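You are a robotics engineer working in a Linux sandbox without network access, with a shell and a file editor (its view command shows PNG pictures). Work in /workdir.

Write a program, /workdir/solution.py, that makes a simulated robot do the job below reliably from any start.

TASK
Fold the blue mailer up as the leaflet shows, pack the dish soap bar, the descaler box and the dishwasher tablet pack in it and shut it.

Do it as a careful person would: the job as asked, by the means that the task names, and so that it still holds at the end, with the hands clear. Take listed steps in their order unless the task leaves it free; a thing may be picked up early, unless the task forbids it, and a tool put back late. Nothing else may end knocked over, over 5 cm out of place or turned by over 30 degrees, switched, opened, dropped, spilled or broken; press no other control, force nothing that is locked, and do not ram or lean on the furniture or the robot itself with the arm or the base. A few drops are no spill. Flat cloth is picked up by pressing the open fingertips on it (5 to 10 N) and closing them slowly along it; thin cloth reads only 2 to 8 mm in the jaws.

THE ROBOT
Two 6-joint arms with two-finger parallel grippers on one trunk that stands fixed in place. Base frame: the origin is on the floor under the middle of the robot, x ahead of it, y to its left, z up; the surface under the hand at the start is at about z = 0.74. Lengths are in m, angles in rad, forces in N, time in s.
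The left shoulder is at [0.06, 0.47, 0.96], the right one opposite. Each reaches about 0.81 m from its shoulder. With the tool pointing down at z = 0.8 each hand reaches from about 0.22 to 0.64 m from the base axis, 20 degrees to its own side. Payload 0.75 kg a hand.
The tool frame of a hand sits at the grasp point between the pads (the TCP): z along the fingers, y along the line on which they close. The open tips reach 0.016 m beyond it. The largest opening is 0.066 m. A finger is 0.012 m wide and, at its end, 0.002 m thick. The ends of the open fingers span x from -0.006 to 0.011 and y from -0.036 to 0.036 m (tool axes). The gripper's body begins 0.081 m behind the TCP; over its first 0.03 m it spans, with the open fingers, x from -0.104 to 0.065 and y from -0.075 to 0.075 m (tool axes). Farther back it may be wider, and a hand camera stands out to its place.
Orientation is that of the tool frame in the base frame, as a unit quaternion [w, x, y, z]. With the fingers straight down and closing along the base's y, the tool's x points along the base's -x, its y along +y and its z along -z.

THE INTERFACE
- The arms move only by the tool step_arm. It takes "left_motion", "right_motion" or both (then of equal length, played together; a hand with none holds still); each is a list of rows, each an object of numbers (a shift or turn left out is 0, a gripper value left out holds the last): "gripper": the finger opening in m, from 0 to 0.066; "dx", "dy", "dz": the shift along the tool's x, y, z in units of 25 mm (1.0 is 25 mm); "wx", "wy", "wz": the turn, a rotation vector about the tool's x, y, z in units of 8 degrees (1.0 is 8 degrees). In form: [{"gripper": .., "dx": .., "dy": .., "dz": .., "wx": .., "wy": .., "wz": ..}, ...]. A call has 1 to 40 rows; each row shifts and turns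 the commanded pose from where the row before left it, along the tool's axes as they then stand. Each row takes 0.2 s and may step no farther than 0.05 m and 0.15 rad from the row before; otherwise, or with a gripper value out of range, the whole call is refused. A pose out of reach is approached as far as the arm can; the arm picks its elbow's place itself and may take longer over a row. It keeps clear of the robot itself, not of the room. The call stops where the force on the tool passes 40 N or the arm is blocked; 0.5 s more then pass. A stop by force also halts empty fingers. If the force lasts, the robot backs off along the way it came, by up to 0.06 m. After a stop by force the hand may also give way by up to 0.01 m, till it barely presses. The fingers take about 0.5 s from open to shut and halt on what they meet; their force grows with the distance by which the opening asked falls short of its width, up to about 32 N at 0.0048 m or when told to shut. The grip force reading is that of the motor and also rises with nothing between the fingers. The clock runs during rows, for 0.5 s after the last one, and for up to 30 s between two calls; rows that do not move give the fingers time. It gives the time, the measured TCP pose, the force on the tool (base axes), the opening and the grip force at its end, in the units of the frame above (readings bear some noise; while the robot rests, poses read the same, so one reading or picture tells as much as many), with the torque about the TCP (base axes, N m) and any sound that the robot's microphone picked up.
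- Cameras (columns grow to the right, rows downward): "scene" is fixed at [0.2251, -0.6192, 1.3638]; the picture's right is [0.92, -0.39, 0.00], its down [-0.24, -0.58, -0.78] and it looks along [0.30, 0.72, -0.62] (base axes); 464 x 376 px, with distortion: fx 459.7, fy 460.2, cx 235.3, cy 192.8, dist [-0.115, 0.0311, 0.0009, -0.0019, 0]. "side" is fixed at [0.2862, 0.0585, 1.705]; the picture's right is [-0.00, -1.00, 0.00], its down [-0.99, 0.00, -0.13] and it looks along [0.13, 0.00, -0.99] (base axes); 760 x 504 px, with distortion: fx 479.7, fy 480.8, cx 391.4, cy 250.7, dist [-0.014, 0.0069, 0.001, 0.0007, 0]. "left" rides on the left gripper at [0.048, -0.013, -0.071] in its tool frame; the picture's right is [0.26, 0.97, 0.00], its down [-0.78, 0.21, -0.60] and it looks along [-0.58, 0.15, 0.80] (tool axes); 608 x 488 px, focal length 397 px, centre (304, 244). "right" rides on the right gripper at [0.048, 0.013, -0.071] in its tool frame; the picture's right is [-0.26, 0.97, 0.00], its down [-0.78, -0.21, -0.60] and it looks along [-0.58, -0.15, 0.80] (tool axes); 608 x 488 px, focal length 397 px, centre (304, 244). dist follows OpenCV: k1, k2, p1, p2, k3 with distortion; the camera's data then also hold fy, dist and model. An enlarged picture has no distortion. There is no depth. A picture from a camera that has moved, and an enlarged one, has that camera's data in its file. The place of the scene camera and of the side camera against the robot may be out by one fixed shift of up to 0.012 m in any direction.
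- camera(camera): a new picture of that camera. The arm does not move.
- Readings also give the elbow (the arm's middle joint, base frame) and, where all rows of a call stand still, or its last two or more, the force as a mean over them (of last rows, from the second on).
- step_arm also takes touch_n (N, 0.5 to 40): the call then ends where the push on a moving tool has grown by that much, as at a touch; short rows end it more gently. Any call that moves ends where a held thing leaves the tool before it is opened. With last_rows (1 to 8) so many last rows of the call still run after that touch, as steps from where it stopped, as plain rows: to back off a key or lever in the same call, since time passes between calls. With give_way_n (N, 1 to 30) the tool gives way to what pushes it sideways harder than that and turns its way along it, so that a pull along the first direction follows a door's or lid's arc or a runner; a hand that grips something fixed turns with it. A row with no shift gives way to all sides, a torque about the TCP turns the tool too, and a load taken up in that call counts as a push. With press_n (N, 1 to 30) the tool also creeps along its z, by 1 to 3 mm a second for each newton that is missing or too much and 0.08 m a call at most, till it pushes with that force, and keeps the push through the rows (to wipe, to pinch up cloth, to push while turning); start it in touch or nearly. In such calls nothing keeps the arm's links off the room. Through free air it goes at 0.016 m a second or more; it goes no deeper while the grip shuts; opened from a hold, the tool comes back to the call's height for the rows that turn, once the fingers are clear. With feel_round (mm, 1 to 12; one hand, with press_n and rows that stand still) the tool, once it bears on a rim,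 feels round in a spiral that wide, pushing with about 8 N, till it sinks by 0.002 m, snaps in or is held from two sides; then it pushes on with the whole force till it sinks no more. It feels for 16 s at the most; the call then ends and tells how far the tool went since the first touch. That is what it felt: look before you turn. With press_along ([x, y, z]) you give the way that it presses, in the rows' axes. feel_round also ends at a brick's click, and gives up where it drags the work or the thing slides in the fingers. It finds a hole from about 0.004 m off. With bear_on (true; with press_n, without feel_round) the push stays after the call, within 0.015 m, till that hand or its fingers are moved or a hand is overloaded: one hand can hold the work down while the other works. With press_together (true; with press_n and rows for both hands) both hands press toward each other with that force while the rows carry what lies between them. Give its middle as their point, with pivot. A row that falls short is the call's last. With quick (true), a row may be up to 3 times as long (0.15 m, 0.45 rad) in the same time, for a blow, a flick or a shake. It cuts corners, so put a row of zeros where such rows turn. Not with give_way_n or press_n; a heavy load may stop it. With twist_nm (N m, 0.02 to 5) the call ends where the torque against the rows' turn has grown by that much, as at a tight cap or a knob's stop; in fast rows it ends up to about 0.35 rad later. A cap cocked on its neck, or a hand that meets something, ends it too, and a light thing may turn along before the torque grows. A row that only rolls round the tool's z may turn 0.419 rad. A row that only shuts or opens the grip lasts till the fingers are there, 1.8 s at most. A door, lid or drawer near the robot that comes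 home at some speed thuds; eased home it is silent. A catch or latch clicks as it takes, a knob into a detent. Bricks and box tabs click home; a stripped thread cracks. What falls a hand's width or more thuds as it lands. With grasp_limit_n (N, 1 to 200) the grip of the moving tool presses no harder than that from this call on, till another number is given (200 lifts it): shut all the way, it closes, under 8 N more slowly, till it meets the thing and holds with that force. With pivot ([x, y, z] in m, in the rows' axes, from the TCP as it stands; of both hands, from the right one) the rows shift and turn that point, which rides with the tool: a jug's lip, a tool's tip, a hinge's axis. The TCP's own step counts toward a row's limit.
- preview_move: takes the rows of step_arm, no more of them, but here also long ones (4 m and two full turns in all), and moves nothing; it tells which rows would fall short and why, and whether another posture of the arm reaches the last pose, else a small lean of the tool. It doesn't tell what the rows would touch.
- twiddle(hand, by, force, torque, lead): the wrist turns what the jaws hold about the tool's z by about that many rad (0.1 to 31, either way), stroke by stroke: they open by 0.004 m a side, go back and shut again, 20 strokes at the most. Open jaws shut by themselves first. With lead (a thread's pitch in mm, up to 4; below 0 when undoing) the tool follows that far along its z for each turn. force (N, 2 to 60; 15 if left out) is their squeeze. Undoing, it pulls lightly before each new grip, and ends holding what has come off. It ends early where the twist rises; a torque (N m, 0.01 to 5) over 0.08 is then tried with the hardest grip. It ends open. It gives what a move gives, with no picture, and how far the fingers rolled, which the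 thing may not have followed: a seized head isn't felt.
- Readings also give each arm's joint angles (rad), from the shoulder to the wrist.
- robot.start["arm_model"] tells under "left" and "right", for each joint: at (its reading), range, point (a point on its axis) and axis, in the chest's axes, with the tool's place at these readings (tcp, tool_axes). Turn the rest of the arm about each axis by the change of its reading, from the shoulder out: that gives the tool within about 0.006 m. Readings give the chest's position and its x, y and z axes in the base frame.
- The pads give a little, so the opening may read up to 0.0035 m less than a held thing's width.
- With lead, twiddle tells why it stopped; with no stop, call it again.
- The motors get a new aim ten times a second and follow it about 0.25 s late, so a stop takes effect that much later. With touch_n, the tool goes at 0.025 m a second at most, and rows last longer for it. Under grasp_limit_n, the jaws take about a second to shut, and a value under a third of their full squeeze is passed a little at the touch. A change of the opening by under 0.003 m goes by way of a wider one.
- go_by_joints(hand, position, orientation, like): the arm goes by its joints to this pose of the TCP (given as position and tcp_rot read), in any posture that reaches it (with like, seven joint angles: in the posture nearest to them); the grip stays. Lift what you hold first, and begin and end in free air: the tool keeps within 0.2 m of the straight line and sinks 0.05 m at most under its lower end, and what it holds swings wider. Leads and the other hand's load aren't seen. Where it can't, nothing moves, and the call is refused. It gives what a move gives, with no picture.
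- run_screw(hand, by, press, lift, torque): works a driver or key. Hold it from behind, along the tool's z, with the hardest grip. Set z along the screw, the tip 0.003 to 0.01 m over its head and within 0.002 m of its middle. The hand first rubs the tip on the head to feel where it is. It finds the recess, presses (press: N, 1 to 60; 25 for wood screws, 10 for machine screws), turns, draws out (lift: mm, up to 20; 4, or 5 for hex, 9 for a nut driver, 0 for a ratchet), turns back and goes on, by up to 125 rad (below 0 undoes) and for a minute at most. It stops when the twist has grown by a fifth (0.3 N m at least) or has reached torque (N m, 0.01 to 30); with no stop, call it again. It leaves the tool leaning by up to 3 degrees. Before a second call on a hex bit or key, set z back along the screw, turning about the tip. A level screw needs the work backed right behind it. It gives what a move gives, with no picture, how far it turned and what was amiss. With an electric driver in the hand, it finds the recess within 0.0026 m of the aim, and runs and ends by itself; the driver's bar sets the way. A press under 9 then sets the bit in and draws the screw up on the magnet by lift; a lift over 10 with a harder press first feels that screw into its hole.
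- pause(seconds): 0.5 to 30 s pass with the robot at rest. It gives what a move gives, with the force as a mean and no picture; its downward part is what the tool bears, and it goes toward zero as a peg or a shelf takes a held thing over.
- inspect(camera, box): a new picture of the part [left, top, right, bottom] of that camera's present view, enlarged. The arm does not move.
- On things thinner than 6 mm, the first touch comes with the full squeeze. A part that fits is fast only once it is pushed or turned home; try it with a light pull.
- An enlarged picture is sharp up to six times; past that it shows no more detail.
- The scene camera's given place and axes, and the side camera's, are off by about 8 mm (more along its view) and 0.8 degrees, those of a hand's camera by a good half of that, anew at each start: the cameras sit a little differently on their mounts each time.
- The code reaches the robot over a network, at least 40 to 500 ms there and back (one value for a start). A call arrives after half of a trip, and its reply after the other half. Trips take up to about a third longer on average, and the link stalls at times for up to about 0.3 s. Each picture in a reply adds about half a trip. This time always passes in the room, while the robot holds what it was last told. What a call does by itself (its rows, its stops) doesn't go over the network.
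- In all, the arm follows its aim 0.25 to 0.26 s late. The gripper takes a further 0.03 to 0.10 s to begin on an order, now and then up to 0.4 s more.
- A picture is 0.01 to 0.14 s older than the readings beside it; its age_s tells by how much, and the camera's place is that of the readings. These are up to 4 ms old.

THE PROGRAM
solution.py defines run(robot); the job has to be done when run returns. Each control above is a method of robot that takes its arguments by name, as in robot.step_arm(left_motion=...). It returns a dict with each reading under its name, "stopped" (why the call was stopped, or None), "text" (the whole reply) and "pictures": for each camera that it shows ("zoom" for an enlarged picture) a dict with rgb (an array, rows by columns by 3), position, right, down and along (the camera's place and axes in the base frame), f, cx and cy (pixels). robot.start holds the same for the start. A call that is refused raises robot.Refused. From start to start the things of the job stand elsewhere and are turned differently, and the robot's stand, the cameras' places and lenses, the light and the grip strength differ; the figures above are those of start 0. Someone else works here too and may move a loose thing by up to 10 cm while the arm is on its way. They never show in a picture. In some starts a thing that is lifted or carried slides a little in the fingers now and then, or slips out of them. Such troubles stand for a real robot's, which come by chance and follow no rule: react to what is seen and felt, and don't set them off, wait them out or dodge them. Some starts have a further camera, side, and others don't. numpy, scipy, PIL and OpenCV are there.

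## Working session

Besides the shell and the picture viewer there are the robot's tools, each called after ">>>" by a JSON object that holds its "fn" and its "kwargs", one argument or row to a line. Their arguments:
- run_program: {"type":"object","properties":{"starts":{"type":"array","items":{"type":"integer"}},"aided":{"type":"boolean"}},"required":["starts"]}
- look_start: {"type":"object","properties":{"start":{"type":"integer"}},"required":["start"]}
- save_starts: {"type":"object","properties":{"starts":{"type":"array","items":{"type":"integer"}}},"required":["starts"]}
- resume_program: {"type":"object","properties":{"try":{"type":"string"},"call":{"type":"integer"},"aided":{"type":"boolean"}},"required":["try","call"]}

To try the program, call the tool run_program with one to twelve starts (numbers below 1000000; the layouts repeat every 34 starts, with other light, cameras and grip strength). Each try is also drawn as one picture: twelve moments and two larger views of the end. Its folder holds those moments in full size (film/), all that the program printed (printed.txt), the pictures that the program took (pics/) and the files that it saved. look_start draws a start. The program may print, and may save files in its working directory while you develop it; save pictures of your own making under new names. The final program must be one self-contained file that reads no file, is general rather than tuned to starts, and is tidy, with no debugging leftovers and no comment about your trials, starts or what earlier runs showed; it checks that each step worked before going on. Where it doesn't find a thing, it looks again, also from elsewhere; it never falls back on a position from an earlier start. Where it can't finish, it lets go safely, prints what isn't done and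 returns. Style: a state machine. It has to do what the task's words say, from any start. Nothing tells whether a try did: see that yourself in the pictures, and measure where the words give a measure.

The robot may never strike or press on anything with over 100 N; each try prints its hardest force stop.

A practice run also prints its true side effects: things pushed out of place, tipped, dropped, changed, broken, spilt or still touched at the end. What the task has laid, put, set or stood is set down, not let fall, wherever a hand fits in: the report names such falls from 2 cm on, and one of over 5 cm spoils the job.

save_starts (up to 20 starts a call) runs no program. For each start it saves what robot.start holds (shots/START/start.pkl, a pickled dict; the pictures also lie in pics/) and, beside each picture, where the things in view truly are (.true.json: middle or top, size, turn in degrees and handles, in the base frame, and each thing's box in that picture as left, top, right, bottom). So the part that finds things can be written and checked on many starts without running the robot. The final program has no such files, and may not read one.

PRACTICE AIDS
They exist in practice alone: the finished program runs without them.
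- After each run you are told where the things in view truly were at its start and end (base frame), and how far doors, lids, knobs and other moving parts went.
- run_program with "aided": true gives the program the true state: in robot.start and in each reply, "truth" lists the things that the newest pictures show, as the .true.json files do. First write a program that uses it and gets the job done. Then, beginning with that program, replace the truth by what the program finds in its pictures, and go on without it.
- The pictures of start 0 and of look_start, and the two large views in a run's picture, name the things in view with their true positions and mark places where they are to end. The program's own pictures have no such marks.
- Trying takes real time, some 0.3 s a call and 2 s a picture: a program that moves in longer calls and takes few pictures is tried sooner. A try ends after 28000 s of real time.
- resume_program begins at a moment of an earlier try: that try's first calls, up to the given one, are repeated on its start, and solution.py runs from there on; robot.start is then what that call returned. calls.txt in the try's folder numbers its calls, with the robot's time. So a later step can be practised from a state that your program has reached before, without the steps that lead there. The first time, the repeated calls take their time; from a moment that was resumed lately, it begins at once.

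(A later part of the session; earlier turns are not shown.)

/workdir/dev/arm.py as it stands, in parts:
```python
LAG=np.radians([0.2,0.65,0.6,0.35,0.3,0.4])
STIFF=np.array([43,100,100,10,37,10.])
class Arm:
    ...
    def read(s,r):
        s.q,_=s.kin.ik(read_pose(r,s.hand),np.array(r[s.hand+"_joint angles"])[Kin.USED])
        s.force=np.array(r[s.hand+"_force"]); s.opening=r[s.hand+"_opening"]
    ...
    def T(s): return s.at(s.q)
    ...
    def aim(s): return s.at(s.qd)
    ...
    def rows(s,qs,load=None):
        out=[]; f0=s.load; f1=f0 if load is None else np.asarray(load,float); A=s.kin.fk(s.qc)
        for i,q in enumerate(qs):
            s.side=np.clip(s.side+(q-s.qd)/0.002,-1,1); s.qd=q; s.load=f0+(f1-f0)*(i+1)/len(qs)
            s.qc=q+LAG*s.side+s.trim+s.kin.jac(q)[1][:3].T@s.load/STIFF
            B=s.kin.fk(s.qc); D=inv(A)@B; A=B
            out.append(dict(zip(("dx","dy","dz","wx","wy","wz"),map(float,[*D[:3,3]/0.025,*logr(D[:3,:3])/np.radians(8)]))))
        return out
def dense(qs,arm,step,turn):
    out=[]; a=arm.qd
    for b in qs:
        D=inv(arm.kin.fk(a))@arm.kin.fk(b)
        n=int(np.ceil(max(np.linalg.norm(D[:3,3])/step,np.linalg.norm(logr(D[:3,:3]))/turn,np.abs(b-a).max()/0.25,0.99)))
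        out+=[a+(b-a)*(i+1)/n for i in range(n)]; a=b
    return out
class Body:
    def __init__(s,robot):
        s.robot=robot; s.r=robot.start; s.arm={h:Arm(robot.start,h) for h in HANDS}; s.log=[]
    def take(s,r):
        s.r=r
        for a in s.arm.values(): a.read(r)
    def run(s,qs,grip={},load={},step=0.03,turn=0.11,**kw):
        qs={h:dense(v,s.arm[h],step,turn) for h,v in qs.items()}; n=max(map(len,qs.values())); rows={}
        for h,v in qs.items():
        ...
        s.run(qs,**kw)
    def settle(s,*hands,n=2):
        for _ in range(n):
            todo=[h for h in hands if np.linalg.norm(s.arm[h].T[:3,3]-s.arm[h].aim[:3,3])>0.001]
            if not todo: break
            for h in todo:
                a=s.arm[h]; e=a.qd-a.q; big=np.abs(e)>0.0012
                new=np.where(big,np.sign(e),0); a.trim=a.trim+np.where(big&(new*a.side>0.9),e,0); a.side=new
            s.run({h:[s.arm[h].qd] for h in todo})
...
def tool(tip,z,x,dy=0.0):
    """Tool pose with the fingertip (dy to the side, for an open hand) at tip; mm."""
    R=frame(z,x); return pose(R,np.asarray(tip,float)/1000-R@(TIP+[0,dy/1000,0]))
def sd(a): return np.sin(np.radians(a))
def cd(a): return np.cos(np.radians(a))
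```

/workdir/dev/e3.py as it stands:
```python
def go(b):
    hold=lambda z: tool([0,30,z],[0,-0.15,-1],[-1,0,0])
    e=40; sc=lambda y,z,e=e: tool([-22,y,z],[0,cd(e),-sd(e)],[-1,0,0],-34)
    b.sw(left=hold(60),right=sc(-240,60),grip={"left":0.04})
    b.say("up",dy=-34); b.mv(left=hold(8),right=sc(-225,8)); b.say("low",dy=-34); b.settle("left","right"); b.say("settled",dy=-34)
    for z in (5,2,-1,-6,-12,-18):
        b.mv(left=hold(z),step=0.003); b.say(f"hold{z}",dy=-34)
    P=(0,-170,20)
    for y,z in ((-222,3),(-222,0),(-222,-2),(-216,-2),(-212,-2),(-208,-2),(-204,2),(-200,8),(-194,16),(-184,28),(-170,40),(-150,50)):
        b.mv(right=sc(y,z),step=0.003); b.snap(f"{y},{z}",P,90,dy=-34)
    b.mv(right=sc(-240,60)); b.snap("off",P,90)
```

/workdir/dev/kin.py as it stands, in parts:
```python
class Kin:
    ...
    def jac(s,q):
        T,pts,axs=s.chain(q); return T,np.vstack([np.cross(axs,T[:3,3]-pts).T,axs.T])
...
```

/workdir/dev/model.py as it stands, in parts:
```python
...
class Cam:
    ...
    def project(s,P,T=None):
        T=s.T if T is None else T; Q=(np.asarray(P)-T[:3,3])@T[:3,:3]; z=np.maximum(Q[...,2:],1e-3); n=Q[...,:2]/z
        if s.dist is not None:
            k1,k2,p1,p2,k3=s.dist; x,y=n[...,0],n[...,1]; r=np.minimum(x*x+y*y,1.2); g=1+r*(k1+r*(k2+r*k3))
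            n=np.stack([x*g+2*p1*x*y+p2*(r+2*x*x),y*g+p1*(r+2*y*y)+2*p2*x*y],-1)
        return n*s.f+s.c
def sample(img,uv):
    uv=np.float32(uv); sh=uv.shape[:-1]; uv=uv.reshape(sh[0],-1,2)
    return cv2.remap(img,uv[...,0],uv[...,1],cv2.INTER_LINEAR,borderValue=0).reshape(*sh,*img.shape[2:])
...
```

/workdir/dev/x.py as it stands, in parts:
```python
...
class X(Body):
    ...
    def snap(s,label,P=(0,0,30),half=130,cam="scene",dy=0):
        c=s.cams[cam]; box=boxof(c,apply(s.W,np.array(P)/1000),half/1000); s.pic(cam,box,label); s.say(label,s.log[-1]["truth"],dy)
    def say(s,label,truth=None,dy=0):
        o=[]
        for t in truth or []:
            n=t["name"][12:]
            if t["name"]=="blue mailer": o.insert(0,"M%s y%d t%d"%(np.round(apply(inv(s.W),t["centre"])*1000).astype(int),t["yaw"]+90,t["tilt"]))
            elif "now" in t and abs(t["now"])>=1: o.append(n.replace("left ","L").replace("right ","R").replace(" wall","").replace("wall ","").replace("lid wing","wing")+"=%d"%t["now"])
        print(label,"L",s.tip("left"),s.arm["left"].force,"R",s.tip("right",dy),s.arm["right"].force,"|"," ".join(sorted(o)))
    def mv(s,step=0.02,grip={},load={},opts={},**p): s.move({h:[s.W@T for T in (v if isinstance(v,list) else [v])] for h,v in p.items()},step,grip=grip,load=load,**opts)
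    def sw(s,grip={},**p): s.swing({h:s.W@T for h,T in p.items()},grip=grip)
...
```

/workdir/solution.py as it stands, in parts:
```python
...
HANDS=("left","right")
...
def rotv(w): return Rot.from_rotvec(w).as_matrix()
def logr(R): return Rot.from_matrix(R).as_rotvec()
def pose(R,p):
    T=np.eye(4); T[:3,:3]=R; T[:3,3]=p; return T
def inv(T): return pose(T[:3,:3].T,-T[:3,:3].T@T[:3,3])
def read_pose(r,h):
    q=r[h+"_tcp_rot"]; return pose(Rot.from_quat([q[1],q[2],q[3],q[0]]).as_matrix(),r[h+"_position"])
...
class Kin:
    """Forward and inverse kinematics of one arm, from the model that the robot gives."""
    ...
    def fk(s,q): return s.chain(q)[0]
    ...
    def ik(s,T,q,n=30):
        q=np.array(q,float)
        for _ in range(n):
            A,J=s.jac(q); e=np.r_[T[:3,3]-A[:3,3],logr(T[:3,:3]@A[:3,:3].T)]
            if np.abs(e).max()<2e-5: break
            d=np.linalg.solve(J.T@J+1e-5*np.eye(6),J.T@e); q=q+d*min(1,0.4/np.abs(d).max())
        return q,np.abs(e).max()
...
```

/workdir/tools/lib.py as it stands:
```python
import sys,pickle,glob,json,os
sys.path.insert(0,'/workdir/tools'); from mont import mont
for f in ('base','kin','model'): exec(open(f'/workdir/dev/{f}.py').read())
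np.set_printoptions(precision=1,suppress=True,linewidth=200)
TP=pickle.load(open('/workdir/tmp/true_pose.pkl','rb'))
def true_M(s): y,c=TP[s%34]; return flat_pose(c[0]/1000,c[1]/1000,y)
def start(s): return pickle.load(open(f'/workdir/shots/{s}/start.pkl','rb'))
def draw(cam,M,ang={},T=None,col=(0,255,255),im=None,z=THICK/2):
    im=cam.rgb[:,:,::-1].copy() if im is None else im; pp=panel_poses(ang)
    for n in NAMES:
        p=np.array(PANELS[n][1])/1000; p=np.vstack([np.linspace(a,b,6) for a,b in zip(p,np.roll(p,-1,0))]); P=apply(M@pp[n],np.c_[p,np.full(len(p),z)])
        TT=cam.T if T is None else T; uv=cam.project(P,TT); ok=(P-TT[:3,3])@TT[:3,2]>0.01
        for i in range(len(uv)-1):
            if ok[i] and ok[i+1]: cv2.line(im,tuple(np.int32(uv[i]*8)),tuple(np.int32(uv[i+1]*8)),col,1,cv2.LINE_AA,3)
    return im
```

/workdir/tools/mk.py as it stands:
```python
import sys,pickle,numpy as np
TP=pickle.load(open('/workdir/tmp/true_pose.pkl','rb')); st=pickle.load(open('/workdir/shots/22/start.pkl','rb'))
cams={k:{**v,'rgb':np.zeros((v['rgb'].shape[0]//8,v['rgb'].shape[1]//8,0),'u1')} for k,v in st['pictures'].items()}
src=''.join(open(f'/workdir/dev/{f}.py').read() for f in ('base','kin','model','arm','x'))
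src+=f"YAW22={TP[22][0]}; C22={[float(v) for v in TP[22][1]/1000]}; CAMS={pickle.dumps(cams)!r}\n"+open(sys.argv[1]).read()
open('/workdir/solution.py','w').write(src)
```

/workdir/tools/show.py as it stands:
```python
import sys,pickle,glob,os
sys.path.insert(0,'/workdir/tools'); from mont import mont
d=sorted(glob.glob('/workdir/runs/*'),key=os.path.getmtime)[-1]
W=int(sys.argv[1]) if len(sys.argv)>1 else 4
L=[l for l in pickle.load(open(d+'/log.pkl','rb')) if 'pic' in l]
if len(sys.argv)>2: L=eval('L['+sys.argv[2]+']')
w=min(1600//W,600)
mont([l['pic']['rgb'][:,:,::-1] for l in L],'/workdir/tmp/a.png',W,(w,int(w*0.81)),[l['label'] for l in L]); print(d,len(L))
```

View /workdir/tmp/a.png

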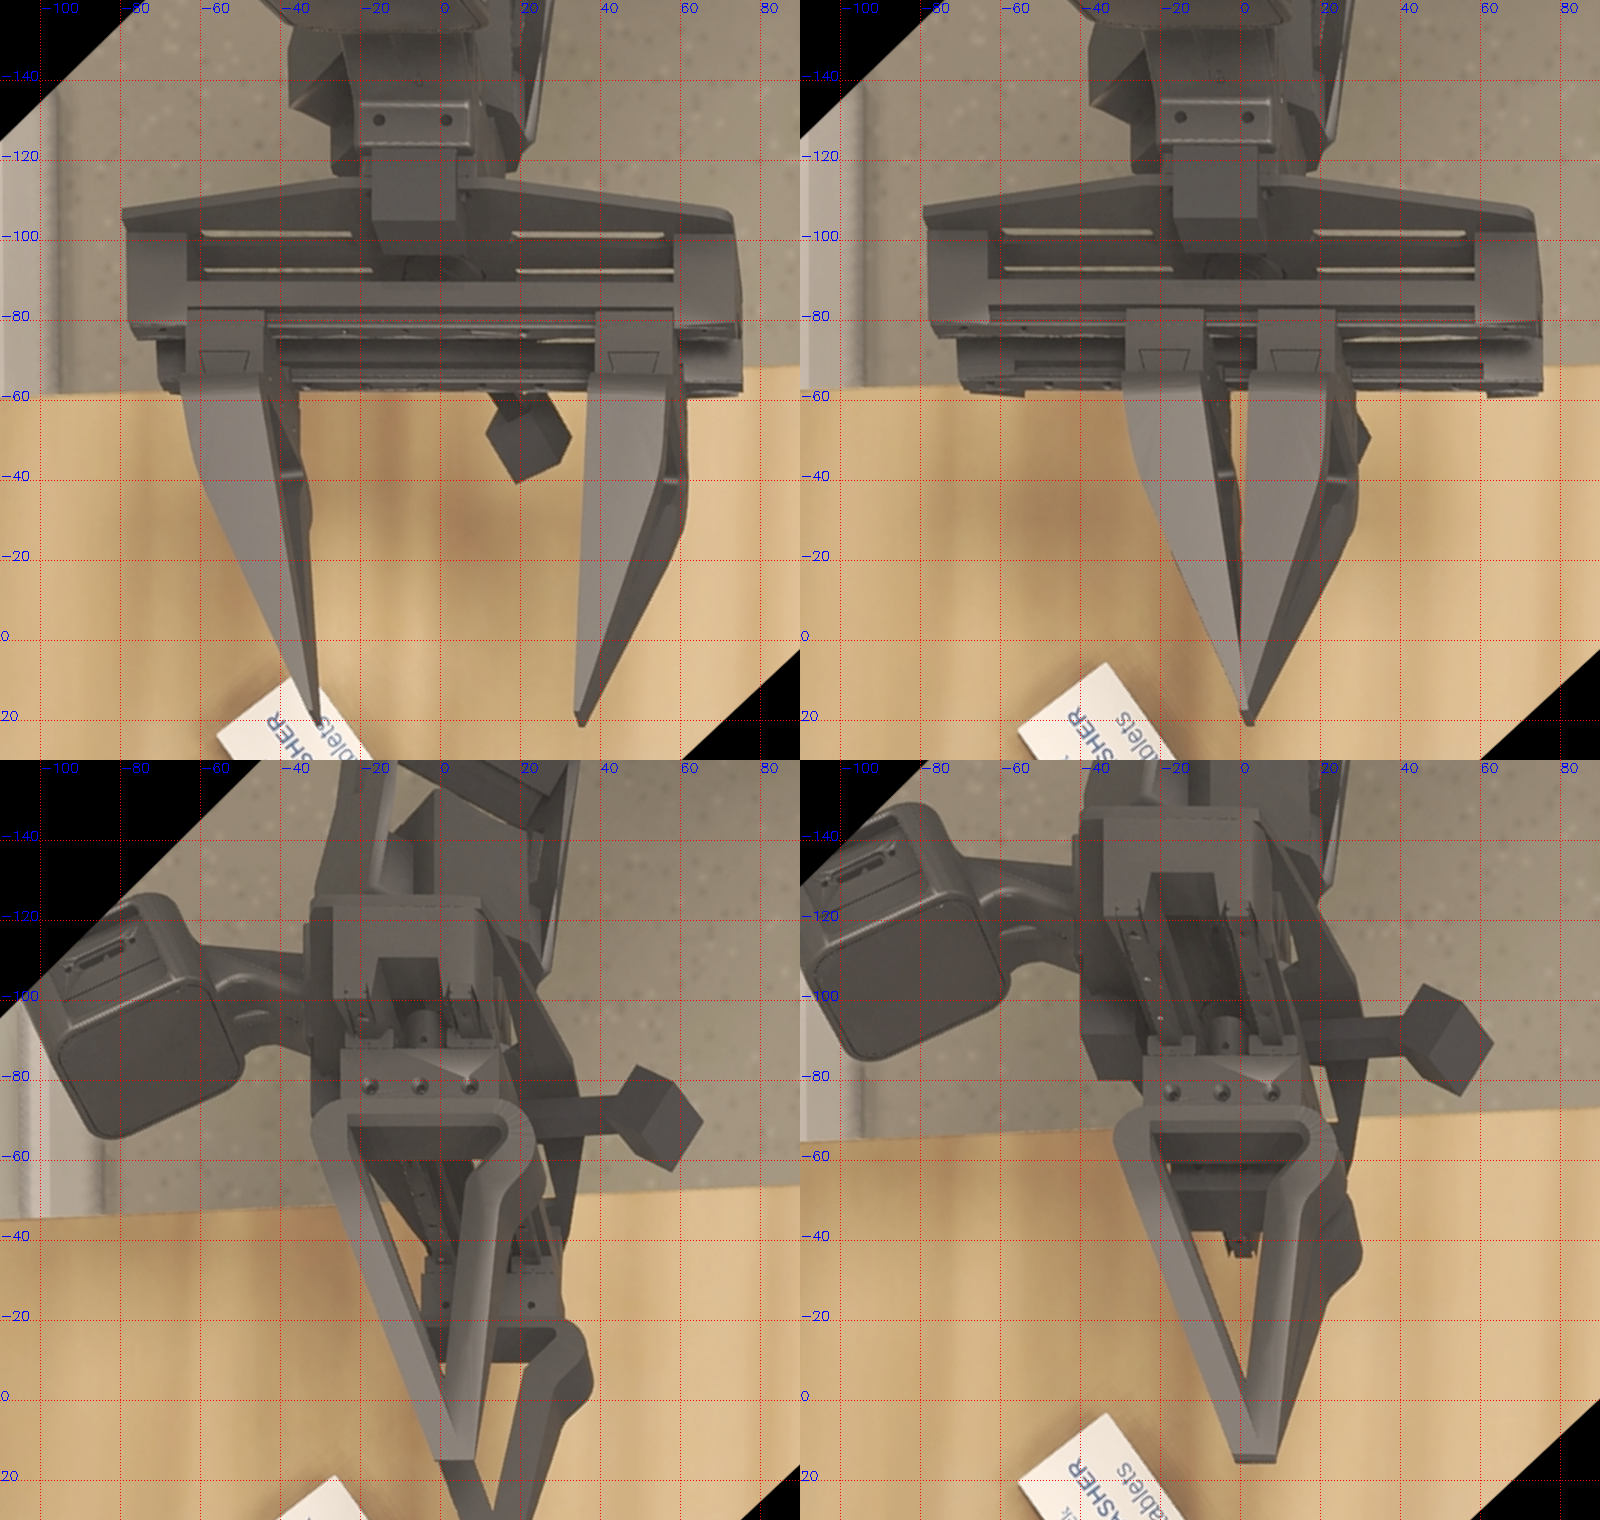

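```bash
cd /workdir; python3 - <<'E'
s=open('dev/arm.py').read()
old=s[s.index("def dense"):s.index("class Body")]
new='''def dense(qs,arm,step,turn):
    out=[]; a=arm.qd
    for b in qs:
        n=max(1,int(np.ceil(np.abs(b-a).max()/0.22)))
        while True:
            part=[a+(b-a)*i/n for i in range(n+1)]; Ts=[arm.kin.fk(q) for q in part]; Ds=[inv(A)@B for A,B in zip(Ts,Ts[1:])]
            over=max(max(np.linalg.norm(D[:3,3])/step,np.linalg.norm(logr(D[:3,:3]))/turn) for D in Ds)
            if over<=1.02: break
            n=max(n+1,int(n*over))
        out+=part[1:]; a=b
    return out
'''
open('dev/arm.py','w').write(s.replace(old,new))
E
cat > tools/dry.py <<'E'
import sys,pickle,numpy as np,runpy,io,contextlib,os
os.chdir('/workdir/tmp')
G=runpy.run_path('/workdir/solution.py'); globals().update({k:v for k,v in G.items() if not k.startswith('__')})
class Mock:
    class Refused(Exception): pass
    def __init__(s,n):
        s.start=pickle.load(open(f'/workdir/shots/{n}/start.pkl','rb')); s.r=dict(s.start); s.K={h:Kin(s.start,h) for h in HANDS}
        s.T={h:read_pose(s.r,h) for h in HANDS}; s.q={h:np.array(s.r[h+'_joint angles'])[Kin.USED] for h in HANDS}; s.t=0; s.n=0
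    def step_arm(s,**kw):
        s.n+=1; s.t+=0.6+0.2*max(len(v) for k,v in kw.items() if k.endswith('motion'))
        for h in HANDS:
            for row in kw.get(h+'_motion',[]):
                d=np.array([row.get(k,0) for k in ('dx','dy','dz')])*0.025; w=np.array([row.get(k,0) for k in ('wx','wy','wz')])*np.radians(8)
                assert np.linalg.norm(d)<=0.05 and np.linalg.norm(w)<=0.15,(h,d,w)
                s.T[h]=s.T[h]@pose(rotv(w),d); s.q[h],e=s.K[h].ik(s.T[h],s.q[h])
                if abs(s.q[h][4])<0.2: print('  near singular',s.n,h,np.degrees(s.q[h]).round(),file=sys.stderr)
                if 'gripper' in row: s.r[h+'_opening']=row['gripper']
            x,y,z,w=Rot.from_matrix(s.T[h][:3,:3]).as_quat(); s.r[h+'_position']=s.T[h][:3,3].copy(); s.r[h+'_tcp_rot']=[w,x,y,z]; s.r[h+'_joint angles']=np.insert(s.q[h],2,0)
        return dict(s.r)
    def pause(s,seconds): s.t+=seconds; return dict(s.r)
    def camera(s,camera): return {'pictures':s.start['pictures']}
    def inspect(s,camera,box): return {'pictures':{'zoom':s.start['pictures'][camera]}}
m=Mock(int(sys.argv[1]) if len(sys.argv)>1 else 22)
with contextlib.redirect_stdout(io.StringIO()): G['run'](m)
print('dry ok',m.n,'calls',round(m.t),'s')
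E
python3 tools/mk.py dev/e3.py && python3 tools/dry.py
```

```text
dry ok 23 calls 30 s
```

>>> {"fn": "run_program", "kwargs": {
  "starts": [22],
  "aided": true
}}

```text
start 22: the program ran to its end; ended at 31 s after 36 calls; force stops 1, the hardest at 41 N; side effects: parcel is still touched; picture: runs/008_start22/film.png
truly, at the start (base frame, m): blue mailer middle [0.305, 0.025, 0.741], turned -91.0 degrees; dish soap bar middle [0.287, 0.337, 0.749], turned -31.0 degrees; blue mailer inside top [0.309, 0.025, 0.743], turned -91.0 degrees; descaler box middle [0.521, 0.192, 0.748], turned -110.0 degrees; dishwasher tablet pack middle [0.476, -0.189, 0.748], turned -54.0 degrees; vent tube middle [0.442, 0.425, 0.8], turned -90.0 degrees; vent tube middle [0.372, 0.425, 0.8], turned -90.0 degrees; vent tube middle [0.512, 0.425, 0.8], turned -90.0 degrees; blue mailer right wall top middle [0.303, -0.125, 0.741], turned to -0.0 degrees (shut 90.0, open 0.0); blue mailer right outer wall middle [0.304, -0.09, 0.741], turned to -0.0 degrees (shut 90.0, open 0.0); blue mailer right back ear middle [0.379, -0.075, 0.741], turned to 0.0 degrees (shut 90.0, open 0.0); blue mailer right inner wall middle [0.303, -0.159, 0.741], turned to -0.0 degrees (shut 90.0, open 0.0); blue mailer right front ear middle [0.229, -0.074, 0.741], turned to -0.0 degrees (shut 90.0, open 0.0); blue mailer right lid wing middle [0.456, -0.071, 0.741], turned to 0.0 degrees (shut 90.0, open 0.0); blue mailer back wall middle [0.382, 0.024, 0.741], turned to -0.0 degrees (shut 90.0, open 0.0); blue mailer front wall middle [0.228, 0.026, 0.741], turned to 0.0 degrees (shut 90.0, open 0.0)
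truly, at the end (base frame, m): blue mailer middle [0.312, 0.029, 0.741], turned -90.0 degrees; dish soap bar middle [0.287, 0.337, 0.749], turned -31.0 degrees; blue mailer inside top [0.316, 0.029, 0.743], turned -90.0 degrees; descaler box middle [0.521, 0.192, 0.748], turned -110.0 degrees; dishwasher tablet pack middle [0.476, -0.189, 0.748], turned -54.0 degrees; blue mailer back wall middle [0.389, 0.028, 0.742], turned to 0.0 degrees (shut 90.0, open 0.0); blue mailer front wall middle [0.236, 0.029, 0.742], turned to 0.2 degrees (shut 90.0, open 0.0); blue mailer left outer wall middle [0.313, 0.144, 0.742], turned to 0.1 degrees (shut 90.0, open 0.0); blue mailer left back ear middle [0.388, 0.128, 0.742], turned to 0.0 degrees (shut 90.0, open 0.0); blue mailer right inner wall middle [0.311, -0.155, 0.742], turned to -0.0 degrees (shut 90.0, open 0.0); blue mailer left front ear middle [0.237, 0.129, 0.742], turned to 0.0 degrees (shut 90.0, open 0.0); blue mailer right wall top middle [0.312, -0.121, 0.742], turned to -0.1 degrees (shut 90.0, open 0.0); blue mailer left wall top middle [0.313, 0.179, 0.742], turned to -0.0 degrees (shut 90.0, open 0.0); blue mailer right outer wall middle [0.312, -0.086, 0.742], turned to 0.0 degrees (shut 90.0, open 0.0); blue mailer right back ear middle [0.387, -0.071, 0.742], turned to 0.0 degrees (shut 90.0, open 0.0); blue mailer right front ear middle [0.236, -0.071, 0.742], turned to -0.0 degrees (shut 90.0, open 0.0)
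truly, parts that move: blue mailer right wall top turns from 90 (shut) to 0 (open) degrees: -0 at the start, -0.2 to -0 on the way, -0.1 at the end; blue mailer right outer wall turns from 90 (shut) to 0 (open) degrees: -0 at the start, -0 to 0.7 on the way, 0 at the end; blue mailer right back ear turns from 90 (shut) to 0 (open) degrees: 0 at the start, 0 to 0 on the way, 0 at the end; blue mailer right inner wall turns from 90 (shut) to 0 (open) degrees: -0 at the start, -0.2 to -0 on the way, -0 at the end; blue mailer right front ear turns from 90 (shut) to 0 (open) degrees: -0 at the start, -0 to -0 on the way, -0 at the end; blue mailer right lid wing turns from 90 (shut) to 0 (open) degrees: 0 at the start, 0 to 0 on the way, 0 at the end; blue mailer back wall turns from 90 (shut) to 0 (open) degrees: -0 at the start, -0 to 0.2 on the way, 0 at the end; blue mailer front wall turns from 90 (shut) to 0 (open) degrees: 0 at the start, 0 to 0.2 on the way, 0.2 at the end
up L [-0.2 32.2 57.5] [ 0.1 -0.7  1.2] R [ -21.2 -237.3   61.1] [ 1.9  0.6 -2.3] | 
low L [ 0.4 32.9  6. ] [-0.6  0.1  3.7] R [ -19.8 -222.3    9.7] [-1.5 -1.   1.9] | 
settled L [ 0.1 30.1  7.2] [-1.3  1.  -1.7] R [ -22.1 -225.4    7.7] [ 1.7  1.5 -0.6] | 
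hold5 L [ 1.9 27.4  6.6] [-2.6  4.2  6.6] R [ -22.2 -225.5    7.6] [ 1.1  0.2 -0.1] | 
hold2 L [ 1.9 27.2  6.6] [-2.7  6.   8.2] R [ -22.3 -225.6    7.6] [ 1.1 -0.2 -0.8] | 
hold-1 L [ 2.7 25.7  6.5] [-4.2  7.3 16.5] R [ -22.5 -225.7    7.5] [ 1.1 -0.3 -0.5] | 
hold-6 L [ 3.4 24.3  6.5] [-6.1 10.  23.2] R [ -22.7 -225.7    7.5] [ 1.3  0.2 -0.1] | 
hold-12 L [ 5.1 21.4  6.5] [-7.9 12.  28. ] R [ -22.9 -226.     7.4] [ 0.8  0.4 -0.9] | 
STOP stopped in row 2 (left hand): the force on the tool passed its limit at 41 N (the readings are from after the stop); the commanded pose is now the measured one
hold-18 L [ 6.  18.8  7.5] [-1.7  1.3  1.2] R [ -23.3 -226.6    6.9] [ 0.1 -0.3 -0.7] | 
-222,3 L [ 6.4 19.2  7.4] [0.2 0.1 0.2] R [ -17.2 -221.6    2.8] [-1.8 -2.4  3.2] | M[ 5 -9  1] y-1 t0
-222,0 L [ 6.5 20.   7.3] [0.5 0.8 1.9] R [ -16.8 -220.3    2.2] [-1.9 -6.   9.7] | M[ 5 -8  2] y-1 t0
-222,-2 L [ 6.6 20.1  7.4] [0.  0.  0.9] R [ -16.7 -219.2    1.9] [-3.4 -5.3 10. ] | M[ 5 -7  2] y-1 t0
-216,-2 L [ 6.9 20.4  7.4] [0.8 1.4 2.1] R [ -15.3 -216.9    1.4] [ -4.3 -12.4  19.1] | M[ 6 -4  2] y0 t0
-212,-2 L [ 7.  20.4  7.4] [1.2 1.9 1.9] R [ -14.2 -214.4    1.6] [ -4.3 -10.7  16.3] | M[ 6 -2  2] y0 t0
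-208,-2 L [ 7.2 20.5  7.3] [-0.5  1.4  3.8] R [ -13.3 -211.1    1.7] [-2.5 -9.5 14.2] | M[7 2 2] y0 t0
-204,2 L [ 7.2 20.6  7.3] [-0.1 -0.7 -0.1] R [ -18.7 -202.9    3.3] [-1.2 -1.1 -1.8] | M[7 4 1] y0 t0
-200,8 L [ 7.2 20.5  7.3] [1.  0.1 0.8] R [ -17.8 -199.2    9.6] [-0.2 -1.2 -2.1] | M[7 4 1] y0 t0
-194,16 L [ 7.2 20.5  7.3] [ 0.5 -0.4 -0.3] R [ -18.8 -193.6   15.2] [ 0.6 -1.5 -2.1] | M[7 4 1] y0 t0
-184,28 L [ 7.2 20.5  7.3] [ 0.6 -0.1 -0.2] R [ -18.6 -184.4   27.6] [-0.2 -1.1 -2.7] | M[7 4 1] y0 t0
-170,40 L [ 7.2 20.5  7.3] [0.1 0.7 0.5] R [ -18.4 -171.5   39.1] [ 0.6 -0.3 -2.1] | M[7 4 1] y0 t0
-150,50 L [ 7.2 20.5  7.3] [-0.3 -0.1 -0.1] R [ -17.4 -151.1   49.4] [-0.2 -1.2 -2. ] | M[7 4 1] y0 t0
off L [ 7.1 20.5  7.3] [ 0.6 -0.3  1. ] R [ -23.7 -216.4   86.6] [ 2.2  1.4 -2. ] | M[7 4 1] y0 t0
```

```bash
cd /workdir; python3 tools/show.py 5; head -c 1800 $(ls -dt runs/* | head -1)/printed.txt
```

```text
/workdir/runs/008_start22 13
up L [-0.2 32.2 57.5] [ 0.1 -0.7  1.2] R [ -21.2 -237.3   61.1] [ 1.9  0.6 -2.3] | 
low L [ 0.4 32.9  6. ] [-0.6  0.1  3.7] R [ -19.8 -222.3    9.7] [-1.5 -1.   1.9] | 
settled L [ 0.1 30.1  7.2] [-1.3  1.  -1.7] R [ -22.1 -225.4    7.7] [ 1.7  1.5 -0.6] | 
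hold5 L [ 1.9 27.4  6.6] [-2.6  4.2  6.6] R [ -22.2 -225.5    7.6] [ 1.1  0.2 -0.1] | 
hold2 L [ 1.9 27.2  6.6] [-2.7  6.   8.2] R [ -22.3 -225.6    7.6] [ 1.1 -0.2 -0.8] | 
hold-1 L [ 2.7 25.7  6.5] [-4.2  7.3 16.5] R [ -22.5 -225.7    7.5] [ 1.1 -0.3 -0.5] | 
hold-6 L [ 3.4 24.3  6.5] [-6.1 10.  23.2] R [ -22.7 -225.7    7.5] [ 1.3  0.2 -0.1] | 
hold-12 L [ 5.1 21.4  6.5] [-7.9 12.  28. ] R [ -22.9 -226.     7.4] [ 0.8  0.4 -0.9] | 
STOP stopped in row 2 (left hand): the force on the tool passed its limit at 41 N (the readings are from after the stop); the commanded pose is now the measured one
hold-18 L [ 6.  18.8  7.5] [-1.7  1.3  1.2] R [ -23.3 -226.6    6.9] [ 0.1 -0.3 -0.7] | 
-222,3 L [ 6.4 19.2  7.4] [0.2 0.1 0.2] R [ -17.2 -221.6    2.8] [-1.8 -2.4  3.2] | M[ 5 -9  1] y-1 t0
-222,0 L [ 6.5 20.   7.3] [0.5 0.8 1.9] R [ -16.8 -220.3    2.2] [-1.9 -6.   9.7] | M[ 5 -8  2] y-1 t0
-222,-2 L [ 6.6 20.1  7.4] [0.  0.  0.9] R [ -16.7 -219.2    1.9] [-3.4 -5.3 10. ] | M[ 5 -7  2] y-1 t0
-216,-2 L [ 6.9 20.4  7.4] [0.8 1.4 2.1] R [ -15.3 -216.9    1.4] [ -4.3 -12.4  19.1] | M[ 6 -4  2] y0 t0
-212,-2 L [ 7.  20.4  7.4] [1.2 1.9 1.9] R [ -14.2 -214.4    1.6] [ -4.3 -10.7  16.3] | M[ 6 -2  2] y0 t0
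-208,-2 L [ 7.2 20.5  7.3] [-0.5  1.4  3.8] R [ -13.3 -211.1    1.7] [-2.5 -9.5 14.2] | M[7 2 2] y0 t0
-204,2 L [ 7.2 20.6  7.3] [-0.1 -0.7 -0.1] R [ -18.7 -202.9    3.3] [-1.2 -1.1 -1.8] | M[7 4 1] y0 t0
-200,8 L [ 7.2 20.5  7.3] [1.  0.1 0.8] R [ -17.8 -199.2    9.6] [-0.2 -1.2 -2.1] | M[7 4 1] y0 t0
-194,16 L [ 7.2 20.5  7
```

```bash
cd /workdir; cat > tmp/t.py <<'E'
exec(open('/workdir/tools/lib.py').read())
np.set_printoptions(precision=2)
L=[l for l in pickle.load(open('runs/008_start22/log.pkl','rb')) if 'pic' not in l]
for h,idx in (('left',range(0,10)),('right',[0,1,2,3,10,11,12,13,14,15,16,17,18])):
    K=Kin(start(22),h)
    for i in idx:
        l=L[i]; q,qd,qc=l['q'][h]; tau=-K.jac(q)[1].T@np.r_[l['r'][h+'_force'],l['r'][h+'_moment']]
        print(h[0],i,'qc-q',np.degrees(qc-q),'qd-q',np.degrees(qd-q),'tau',tau)
E
python3 tmp/t.py
```

```text
l 0 qc-q [ 0.11  0.3   0.77  1.06 -0.82 -0.33] qd-q [-0.09 -0.35  0.17  0.71 -0.52 -0.73] tau [-0.2   0.65  0.54 -0.02  0.12  0.07]
l 1 qc-q [ 0.14  0.39  0.76  1.39 -0.87 -1.35] qd-q [-0.06 -0.26  0.16  1.04 -0.57 -0.95] tau [-0.17  1.55  0.61 -0.09 -0.14 -0.05]
l 2 qc-q [ 0.08 -0.73  0.5   1.54 -0.47 -1.16] qd-q [ 0.08 -0.08 -0.25  0.15  0.39  0.2 ] tau [0.39 0.87 1.26 0.14 0.52 0.03]
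l 3 qc-q [ 0.26 -0.8  -0.52  1.38 -0.08 -0.75] qd-q [ 0.06 -0.07 -0.08 -0.15  0.19 -0.2 ] tau [-0.3  -1.18 -1.09 -0.05 -0.41  0.  ]
l 4 qc-q [ 0.3   0.63 -0.23  1.19 -0.49 -0.71] qd-q [ 0.1   0.05  0.21 -0.35  0.37  0.09] tau [-0.01  2.12 -0.4  -0.   -0.9  -0.04]
l 5 qc-q [ 0.29  0.98 -0.19  1.23 -0.89 -0.92] qd-q [ 0.09  0.41  0.25 -0.3  -0.03  0.13] tau [ 0.41  2.47 -0.73  0.08 -1.27 -0.06]
l 6 qc-q [ 0.28  1.22  0.02  1.22 -1.1  -1.09] qd-q [ 0.08  0.65  0.46 -0.31 -0.23  0.21] tau [ 0.13  5.87  0.35  0.   -1.69 -0.09]
l 7 qc-q [ 0.25  1.83  0.02  1.28 -1.28 -1.14] qd-q [ 0.05  1.25  0.46 -0.26 -0.42  0.21] tau [-0.03  8.18  0.45 -0.06 -2.46 -0.09]
l 8 qc-q [ 0.25  2.37  0.36  1.27 -1.65 -1.19] qd-q [ 0.05  1.8   0.81 -0.27 -0.79  0.16] tau [-0.24 10.05  0.66 -0.16 -2.83 -0.13]
l 9 qc-q [0. 0. 0. 0. 0. 0.] qd-q [0. 0. 0. 0. 0. 0.] tau [-0.38  0.19 -0.48 -0.14 -0.37 -0.03]
r 0 qc-q [-0.4  -0.82  1.06  0.46 -0.59 -0.69] qd-q [-0.2  -0.17  0.46  0.11 -0.29 -0.29] tau [ 0.36 -0.48  0.36 -0.13  0.39 -0.  ]
r 1 qc-q [ 0.24  0.54 -0.18  0.23 -0.19 -0.69] qd-q [ 0.04 -0.11  0.42 -0.12 -0.49 -0.29] tau [-0.18  0.28 -0.51  0.16 -0.17 -0.01]
r 2 qc-q [-0.02 -0.64  0.84 -0.02 -0.39 -0.53] qd-q [-0.02  0.01  0.24  0.33 -0.09  0.16] tau [ 0.4  -0.62  0.4  -0.22  0.4  -0.05]
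r 3 qc-q [-0.07  0.06  0.82  0.29 -0.12 -0.37] qd-q [-0.07  0.06 -0.02 -0.06  0.27 -0.48] tau [ 0.08  0.23  0.88 -0.19 -0.05  0.05]
r 10 qc-q [ 0.57  0.42  0.39  1.    0.07 -1.05] qd-q [ 0.37 -0.23  0.75  0.65  0.16 -0.36] tau [ 0.07  0.46 -0.81  0.18 -0.17 -0.07]
r 11 qc-q [ 0.67  0.62  0.27  0.73 -0.22 -0.79] qd-q [ 0.47 -0.03  0.63  0.38 -0.43 -0.1 ] tau [ 0.76  2.19 -0.78  0.23 -0.48 -0.01]
r 12 qc-q [ 0.69  0.75  0.23  0.58 -0.62 -0.83] qd-q [ 0.49  0.1   0.59  0.23 -0.83 -0.15] tau [ 0.23  2.03 -1.22  0.34 -0.72 -0.13]
r 13 qc-q [ 1.26  0.89  0.01  0.8  -0.91 -0.5 ] qd-q [ 1.06  0.24  0.37  0.45 -0.52 -0.61] tau [ 1.41  4.18 -1.88  0.53 -1.1  -0.09]
r 14 qc-q [ 1.44  1.09 -0.11  0.74 -0.62 -0.51] qd-q [ 1.24  0.44  0.25  0.39 -0.23 -0.62] tau [ 1.08  3.51 -1.82  0.51 -0.9  -0.07]
r 15 qc-q [ 1.51  1.17 -0.1   0.78 -0.41 -0.6 ] qd-q [ 1.31  0.52  0.26  0.43 -0.02 -0.71] tau [ 1.3   3.27 -1.16  0.33 -0.65 -0.02]
r 16 qc-q [ 0.25 -0.45  0.17  0.34  0.01 -0.26] qd-q [ 0.05  0.2   0.53  0.69  0.4  -0.37] tau [-0.08 -0.9  -0.94  0.23  0.38  0.03]
r 17 qc-q [ 0.59 -0.59  0.32  0.78 -0.37 -0.43] qd-q [ 0.39  0.06  0.68  1.13  0.02 -0.54] tau [ 0.16 -0.85 -0.67  0.17  0.36  0.04]
r 18 qc-q [ 0.54 -1.03  0.29  0.46 -0.43 -0.09] qd-q [ 0.34 -0.38  0.65  0.81 -0.04 -0.2 ] tau [ 0.48 -0.78 -0.49  0.09  0.48  0.04]
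```

```bash
cd /workdir
python3 - <<'E'
s=open('dev/arm.py').read()
s=s.replace("LAG=np.radians([0.2,0.65,0.6,0.35,0.3,0.4])\nSTIFF=np.array([43,100,100,10,37,10.])","LAG=np.radians([0.3,0.55,0.5,0.35,0.25,0.3])\nSTIFF=np.array([45,265,227,12,60,12.])")
s=s.replace("""            s.qc=q+LAG*s.side+s.trim+s.kin.jac(q)[1][:3].T@s.load/STIFF
""","""            bend=s.kin.jac(q)[1][:3].T@s.load/STIFF
            s.qc=q+LAG*s.side+s.trim+bend
""")
old=s[s.index("    def settle"):s.index("    def pic")]
new='''    def learn(s,*hands):
        for h in hands:
            a=s.arm[h]; a.trim=a.trim+np.where(np.abs(a.side)>0.9,0.8*(a.qd-a.q),0)
    def settle(s,*hands,n=2,tol=0.001):
        for _ in range(n):
            todo=[h for h in hands if np.linalg.norm(s.arm[h].T[:3,3]-s.arm[h].aim[:3,3])>tol]
            if not todo: break
            for h in todo:
                a=s.arm[h]; e=a.qd-a.q; s.learn(h); a.side=np.where(np.abs(e)>0.001,np.sign(e),0)
            s.run({h:[s.arm[h].qd] for h in todo})
'''
open('dev/arm.py','w').write(s.replace(old,new))
E
cat > dev/e3.py <<'E'
def go(b):
    hold=lambda z: tool([0,30,z],[0,0,-1],[-1,0,0])
    e=40; sc=lambda y,z,e=e: tool([-22,y,z],[0,cd(e),-sd(e)],[-1,0,0],-34)
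    b.sw(left=hold(60),right=sc(-240,60),grip={"left":0.04}); b.learn("left","right")
    b.mv(left=hold(8),right=sc(-225,8)); b.say("low",dy=-34); b.settle("left","right"); b.say("settled",dy=-34)
    b.mv(left=hold(2.5),step=0.003); b.say("touch",dy=-34)
    b.mv(left=hold(2.5),load={"left":[0,0,-8]}); b.say("load",dy=-34)
    P=(0,-170,20)
    for y,z in ((-222,1),(-216,1),(-212,1),(-209,1),(-208,4),(-207,10),(-204,20),(-198,35),(-188,50),(-170,60),(-150,65)):
        b.mv(right=sc(y,z),step=0.003); b.snap(f"{y},{z}",P,90,dy=-34)
    b.mv(right=sc(-240,60)); b.snap("off",P,90)
E
python3 tools/mk.py dev/e3.py && python3 tools/dry.py
```

```text
dry ok 18 calls 26 s
```

>>> {"fn": "run_program", "kwargs": {
  "starts": [22],
  "aided": true
}}

```text
start 22: the program ran to its end; ended at 27 s after 30 calls; force stops 0; side effects: parcel is still touched; picture: runs/009_start22/film.png
truly, at the start (base frame, m): blue mailer middle [0.305, 0.025, 0.741], turned -91.0 degrees; dish soap bar middle [0.287, 0.337, 0.749], turned -31.0 degrees; blue mailer inside top [0.309, 0.025, 0.743], turned -91.0 degrees; descaler box middle [0.521, 0.192, 0.748], turned -110.0 degrees; dishwasher tablet pack middle [0.476, -0.189, 0.748], turned -54.0 degrees; vent tube middle [0.442, 0.425, 0.8], turned -90.0 degrees; vent tube middle [0.372, 0.425, 0.8], turned -90.0 degrees; vent tube middle [0.512, 0.425, 0.8], turned -90.0 degrees; blue mailer right wall top middle [0.303, -0.125, 0.741], turned to -0.0 degrees (shut 90.0, open 0.0); blue mailer right outer wall middle [0.304, -0.09, 0.741], turned to -0.0 degrees (shut 90.0, open 0.0); blue mailer right back ear middle [0.379, -0.075, 0.741], turned to 0.0 degrees (shut 90.0, open 0.0); blue mailer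 right inner wall middle [0.303, -0.159, 0.741], turned to -0.0 degrees (shut 90.0, open 0.0); blue mailer right front ear middle [0.229, -0.074, 0.741], turned to -0.0 degrees (shut 90.0, open 0.0); blue mailer right lid wing middle [0.456, -0.071, 0.741], turned to 0.0 degrees (shut 90.0, open 0.0); blue mailer back wall middle [0.382, 0.024, 0.741], turned to -0.0 degrees (shut 90.0, open 0.0); blue mailer front wall middle [0.228, 0.026, 0.741], turned to 0.0 degrees (shut 90.0, open 0.0)
truly, at the end (base frame, m): blue mailer middle [0.306, 0.026, 0.741], turned -90.0 degrees; dish soap bar middle [0.287, 0.337, 0.749], turned -31.0 degrees; blue mailer inside top [0.31, 0.026, 0.743], turned -90.0 degrees; descaler box middle [0.521, 0.192, 0.748], turned -110.0 degrees; dishwasher tablet pack middle [0.476, -0.189, 0.748], turned -54.0 degrees; blue mailer back wall middle [0.383, 0.026, 0.741], turned to 0.0 degrees (shut 90.0, open 0.0); blue mailer left outer wall middle [0.306, 0.141, 0.741], turned to 0.0 degrees (shut 90.0, open 0.0); blue mailer front wall middle [0.229, 0.027, 0.742], turned to 0.0 degrees (shut 90.0, open 0.0); blue mailer right inner wall middle [0.304, -0.151, 0.762], turned to 33.7 degrees (shut 90.0, open 0.0); blue mailer left back ear middle [0.382, 0.125, 0.741], turned to 0.0 degrees (shut 90.0, open 0.0); blue mailer left front ear middle [0.231, 0.126, 0.742], turned to 0.0 degrees (shut 90.0, open 0.0); blue mailer left wall top middle [0.307, 0.176, 0.742], turned to -0.0 degrees (shut 90.0, open 0.0); blue mailer right wall top middle [0.305, -0.124, 0.742], turned to 5.0 degrees (shut 90.0, open 0.0); blue mailer right outer wall middle [0.305, -0.089, 0.742], turned to 0.3 degrees (shut 90.0, open 0.0); blue mailer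 right back ear middle [0.38, -0.074, 0.742], turned to 0.0 degrees (shut 90.0, open 0.0); blue mailer lid middle [0.458, 0.025, 0.742], turned to -0.0 degrees (shut 90.0, open 0.0)
truly, parts that move: blue mailer right wall top turns from 90 (shut) to 0 (open) degrees: -0 at the start, -0 to 18.2 on the way, 5 at the end; blue mailer right outer wall turns from 90 (shut) to 0 (open) degrees: -0 at the start, -0 to 1.7 on the way, 0.3 at the end; blue mailer right back ear turns from 90 (shut) to 0 (open) degrees: 0 at the start, 0 to 0 on the way, 0 at the end; blue mailer right inner wall turns from 90 (shut) to 0 (open) degrees: -0 at the start, -0 to 72.2 on the way, 33.7 at the end; blue mailer right front ear turns from 90 (shut) to 0 (open) degrees: -0 at the start, -0 to -0 on the way, 0 at the end; blue mailer right lid wing turns from 90 (shut) to 0 (open) degrees: 0 at the start, 0 to 0 on the way, 0 at the end; blue mailer back wall turns from 90 (shut) to 0 (open) degrees: -0 at the start, -0 to -0 on the way, 0 at the end; blue mailer front wall turns from 90 (shut) to 0 (open) degrees: 0 at the start, 0 to 0 on the way, 0 at the end
low L [ 0.6 30.6  7.8] [ 0.  -0.9  1.1] R [ -22.2 -224.6    9. ] [-2.2 -1.4  2. ] | 
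settled L [ 1.8 30.6  8.5] [-1.9  2.6 -0.3] R [ -22.8 -224.1    7.6] [-1.7  0.1  1.7] | 
touch L [ 2.8 29.3  3.7] [-2.4  3.5  1.3] R [ -22.6 -224.2    7.6] [-1.2 -0.4  2.1] | 
load L [ 3.2 29.2  3.1] [-2.3  2.8  8.5] R [ -22.5 -224.2    7.6] [-0.7  0.   1.5] | 
-222,1 L [ 3.2 29.2  3.1] [-2.1  2.   8.4] R [ -20.7 -221.7    0.9] [-1.8 -1.   2.6] | M[0 0 1] y-1 t0
-216,1 L [ 3.2 29.2  3.1] [-2.1  1.8  7.3] R [ -20.  -216.7    0.2] [-0.9 -1.5  1.1] | M[0 0 1] y-1 t0
-212,1 L [ 3.2 29.2  3.1] [-2.5  1.4  8.5] R [ -20.3 -213.9    0.1] [-2.1 -3.2  2.3] | M[0 0 1] y-1 t0
-209,1 L [ 3.3 29.2  3.1] [-1.6  1.1  9. ] R [ -20.1 -213.8   -0.1] [-4.4 -8.   7.8] | M[0 0 1] y-1 t0
-208,4 L [ 3.2 29.3  3.1] [-1.5  1.6  9.5] R [ -20.1 -213.6    0.5] [-0.8 -5.3 -2.7] | M[0 0 1] y-1 t0
-207,10 L [ 3.2 29.9  3.1] [-2.1  3.4  9.9] R [ -19.6 -212.4    6. ] [ 2.2 -4.9 -2.9] | M[0 1 1] y0 t0 Rinner=1 Router=1 Rtop=1
-204,20 L [ 3.4 30.2  3.1] [-1.8  2.5  9.5] R [ -18.5 -210.2   17.1] [ 0.3 -6.  -2.1] | M[1 1 1] y0 t0 Rinner=7 Rtop=7
-198,35 L [ 3.4 30.2  3.1] [-2.6  3.4 10.1] R [ -18.7 -205.1   31.9] [-0.7 -6.4 -1. ] | M[1 1 1] y0 t0 Rinner=12 Router=1 Rtop=12
-188,50 L [ 3.4 30.2  3.1] [-1.7  2.1 11.8] R [ -18.7 -193.    47.9] [ 0.1 -3.2 -1.4] | M[1 1 1] y0 t0 Rinner=27 Router=1 Rtop=18
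-170,60 L [ 3.5 30.2  3.1] [-2.5  3.  10.6] R [ -18.9 -173.7   59.4] [-1.  -3.2 -0.2] | M[1 1 1] y0 t0 Rinner=49 Rtop=18
-150,65 L [ 3.5 30.2  3.1] [-1.3  1.6 10.7] R [ -19.  -153.1   63.9] [-2.  -2.9  2.5] | M[1 1 1] y0 t0 Rinner=72 Rtop=16
off L [ 3.5 30.1  3.1] [-2.3  1.8 10.8] R [ -21.2 -217.6   85.7] [ 1.7  1.4 -2.1] | M[1 1 1] y0 t0 Rinner=33 Rtop=5
```

```bash
cd /workdir; python3 tools/show.py 4 '2:4]+L[5:6]+L[7:12'
```

```text
/workdir/runs/009_start22 8
```

View /workdir/tmp/a.png

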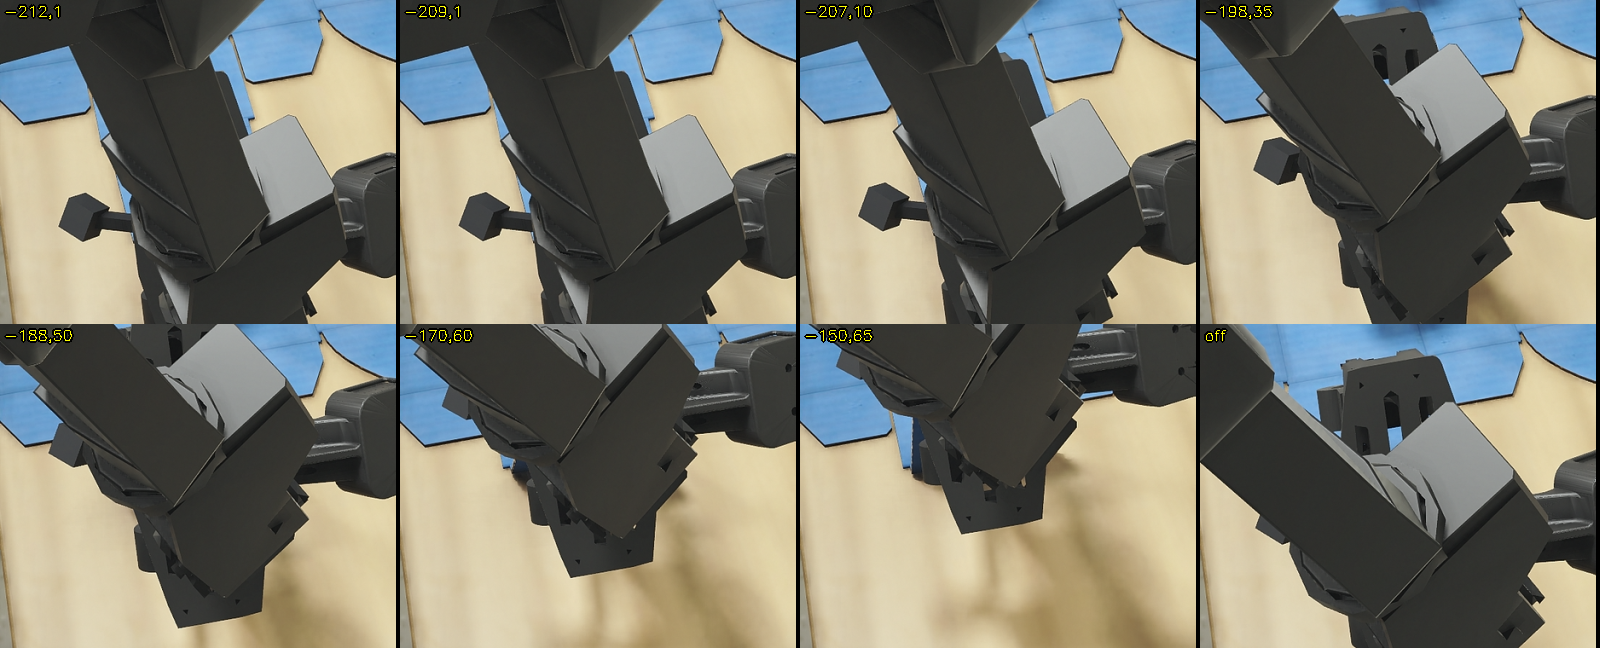

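```bash
cd /workdir
cat > tmp/t.py <<'E'
exec(open('/workdir/tools/lib.py').read())
ims=[]
for z in (0.80,0.83):
  for s in (1,5,9,14,25,28):
    for cn in ('side',):
        cam=Cam(start(s)['pictures'][cn]); Y,X=np.meshgrid(np.arange(0.3,-0.3,-0.002),np.arange(0.25,0.05,-0.001))
        im=sample(cam.rgb,cam.project(np.stack([X,Y,0*X+z],-1)))[:,:,::-1].copy()
        for x in (0.2,0.175,0.15,0.125): im[int(round((0.25-x)/0.001)),::4]=(0,0,255)
        cv2.putText(im,f'{s} z{z} cx{cam.T[0,3]:.2f}',(0,12),0,0.45,(0,255,0)); ims.append(im)
cv2.imwrite('tmp/a.png',np.vstack([np.hstack(ims[:6]),np.hstack(ims[6:])]))
E
python3 tmp/t.py
```

```text
(no output)
```

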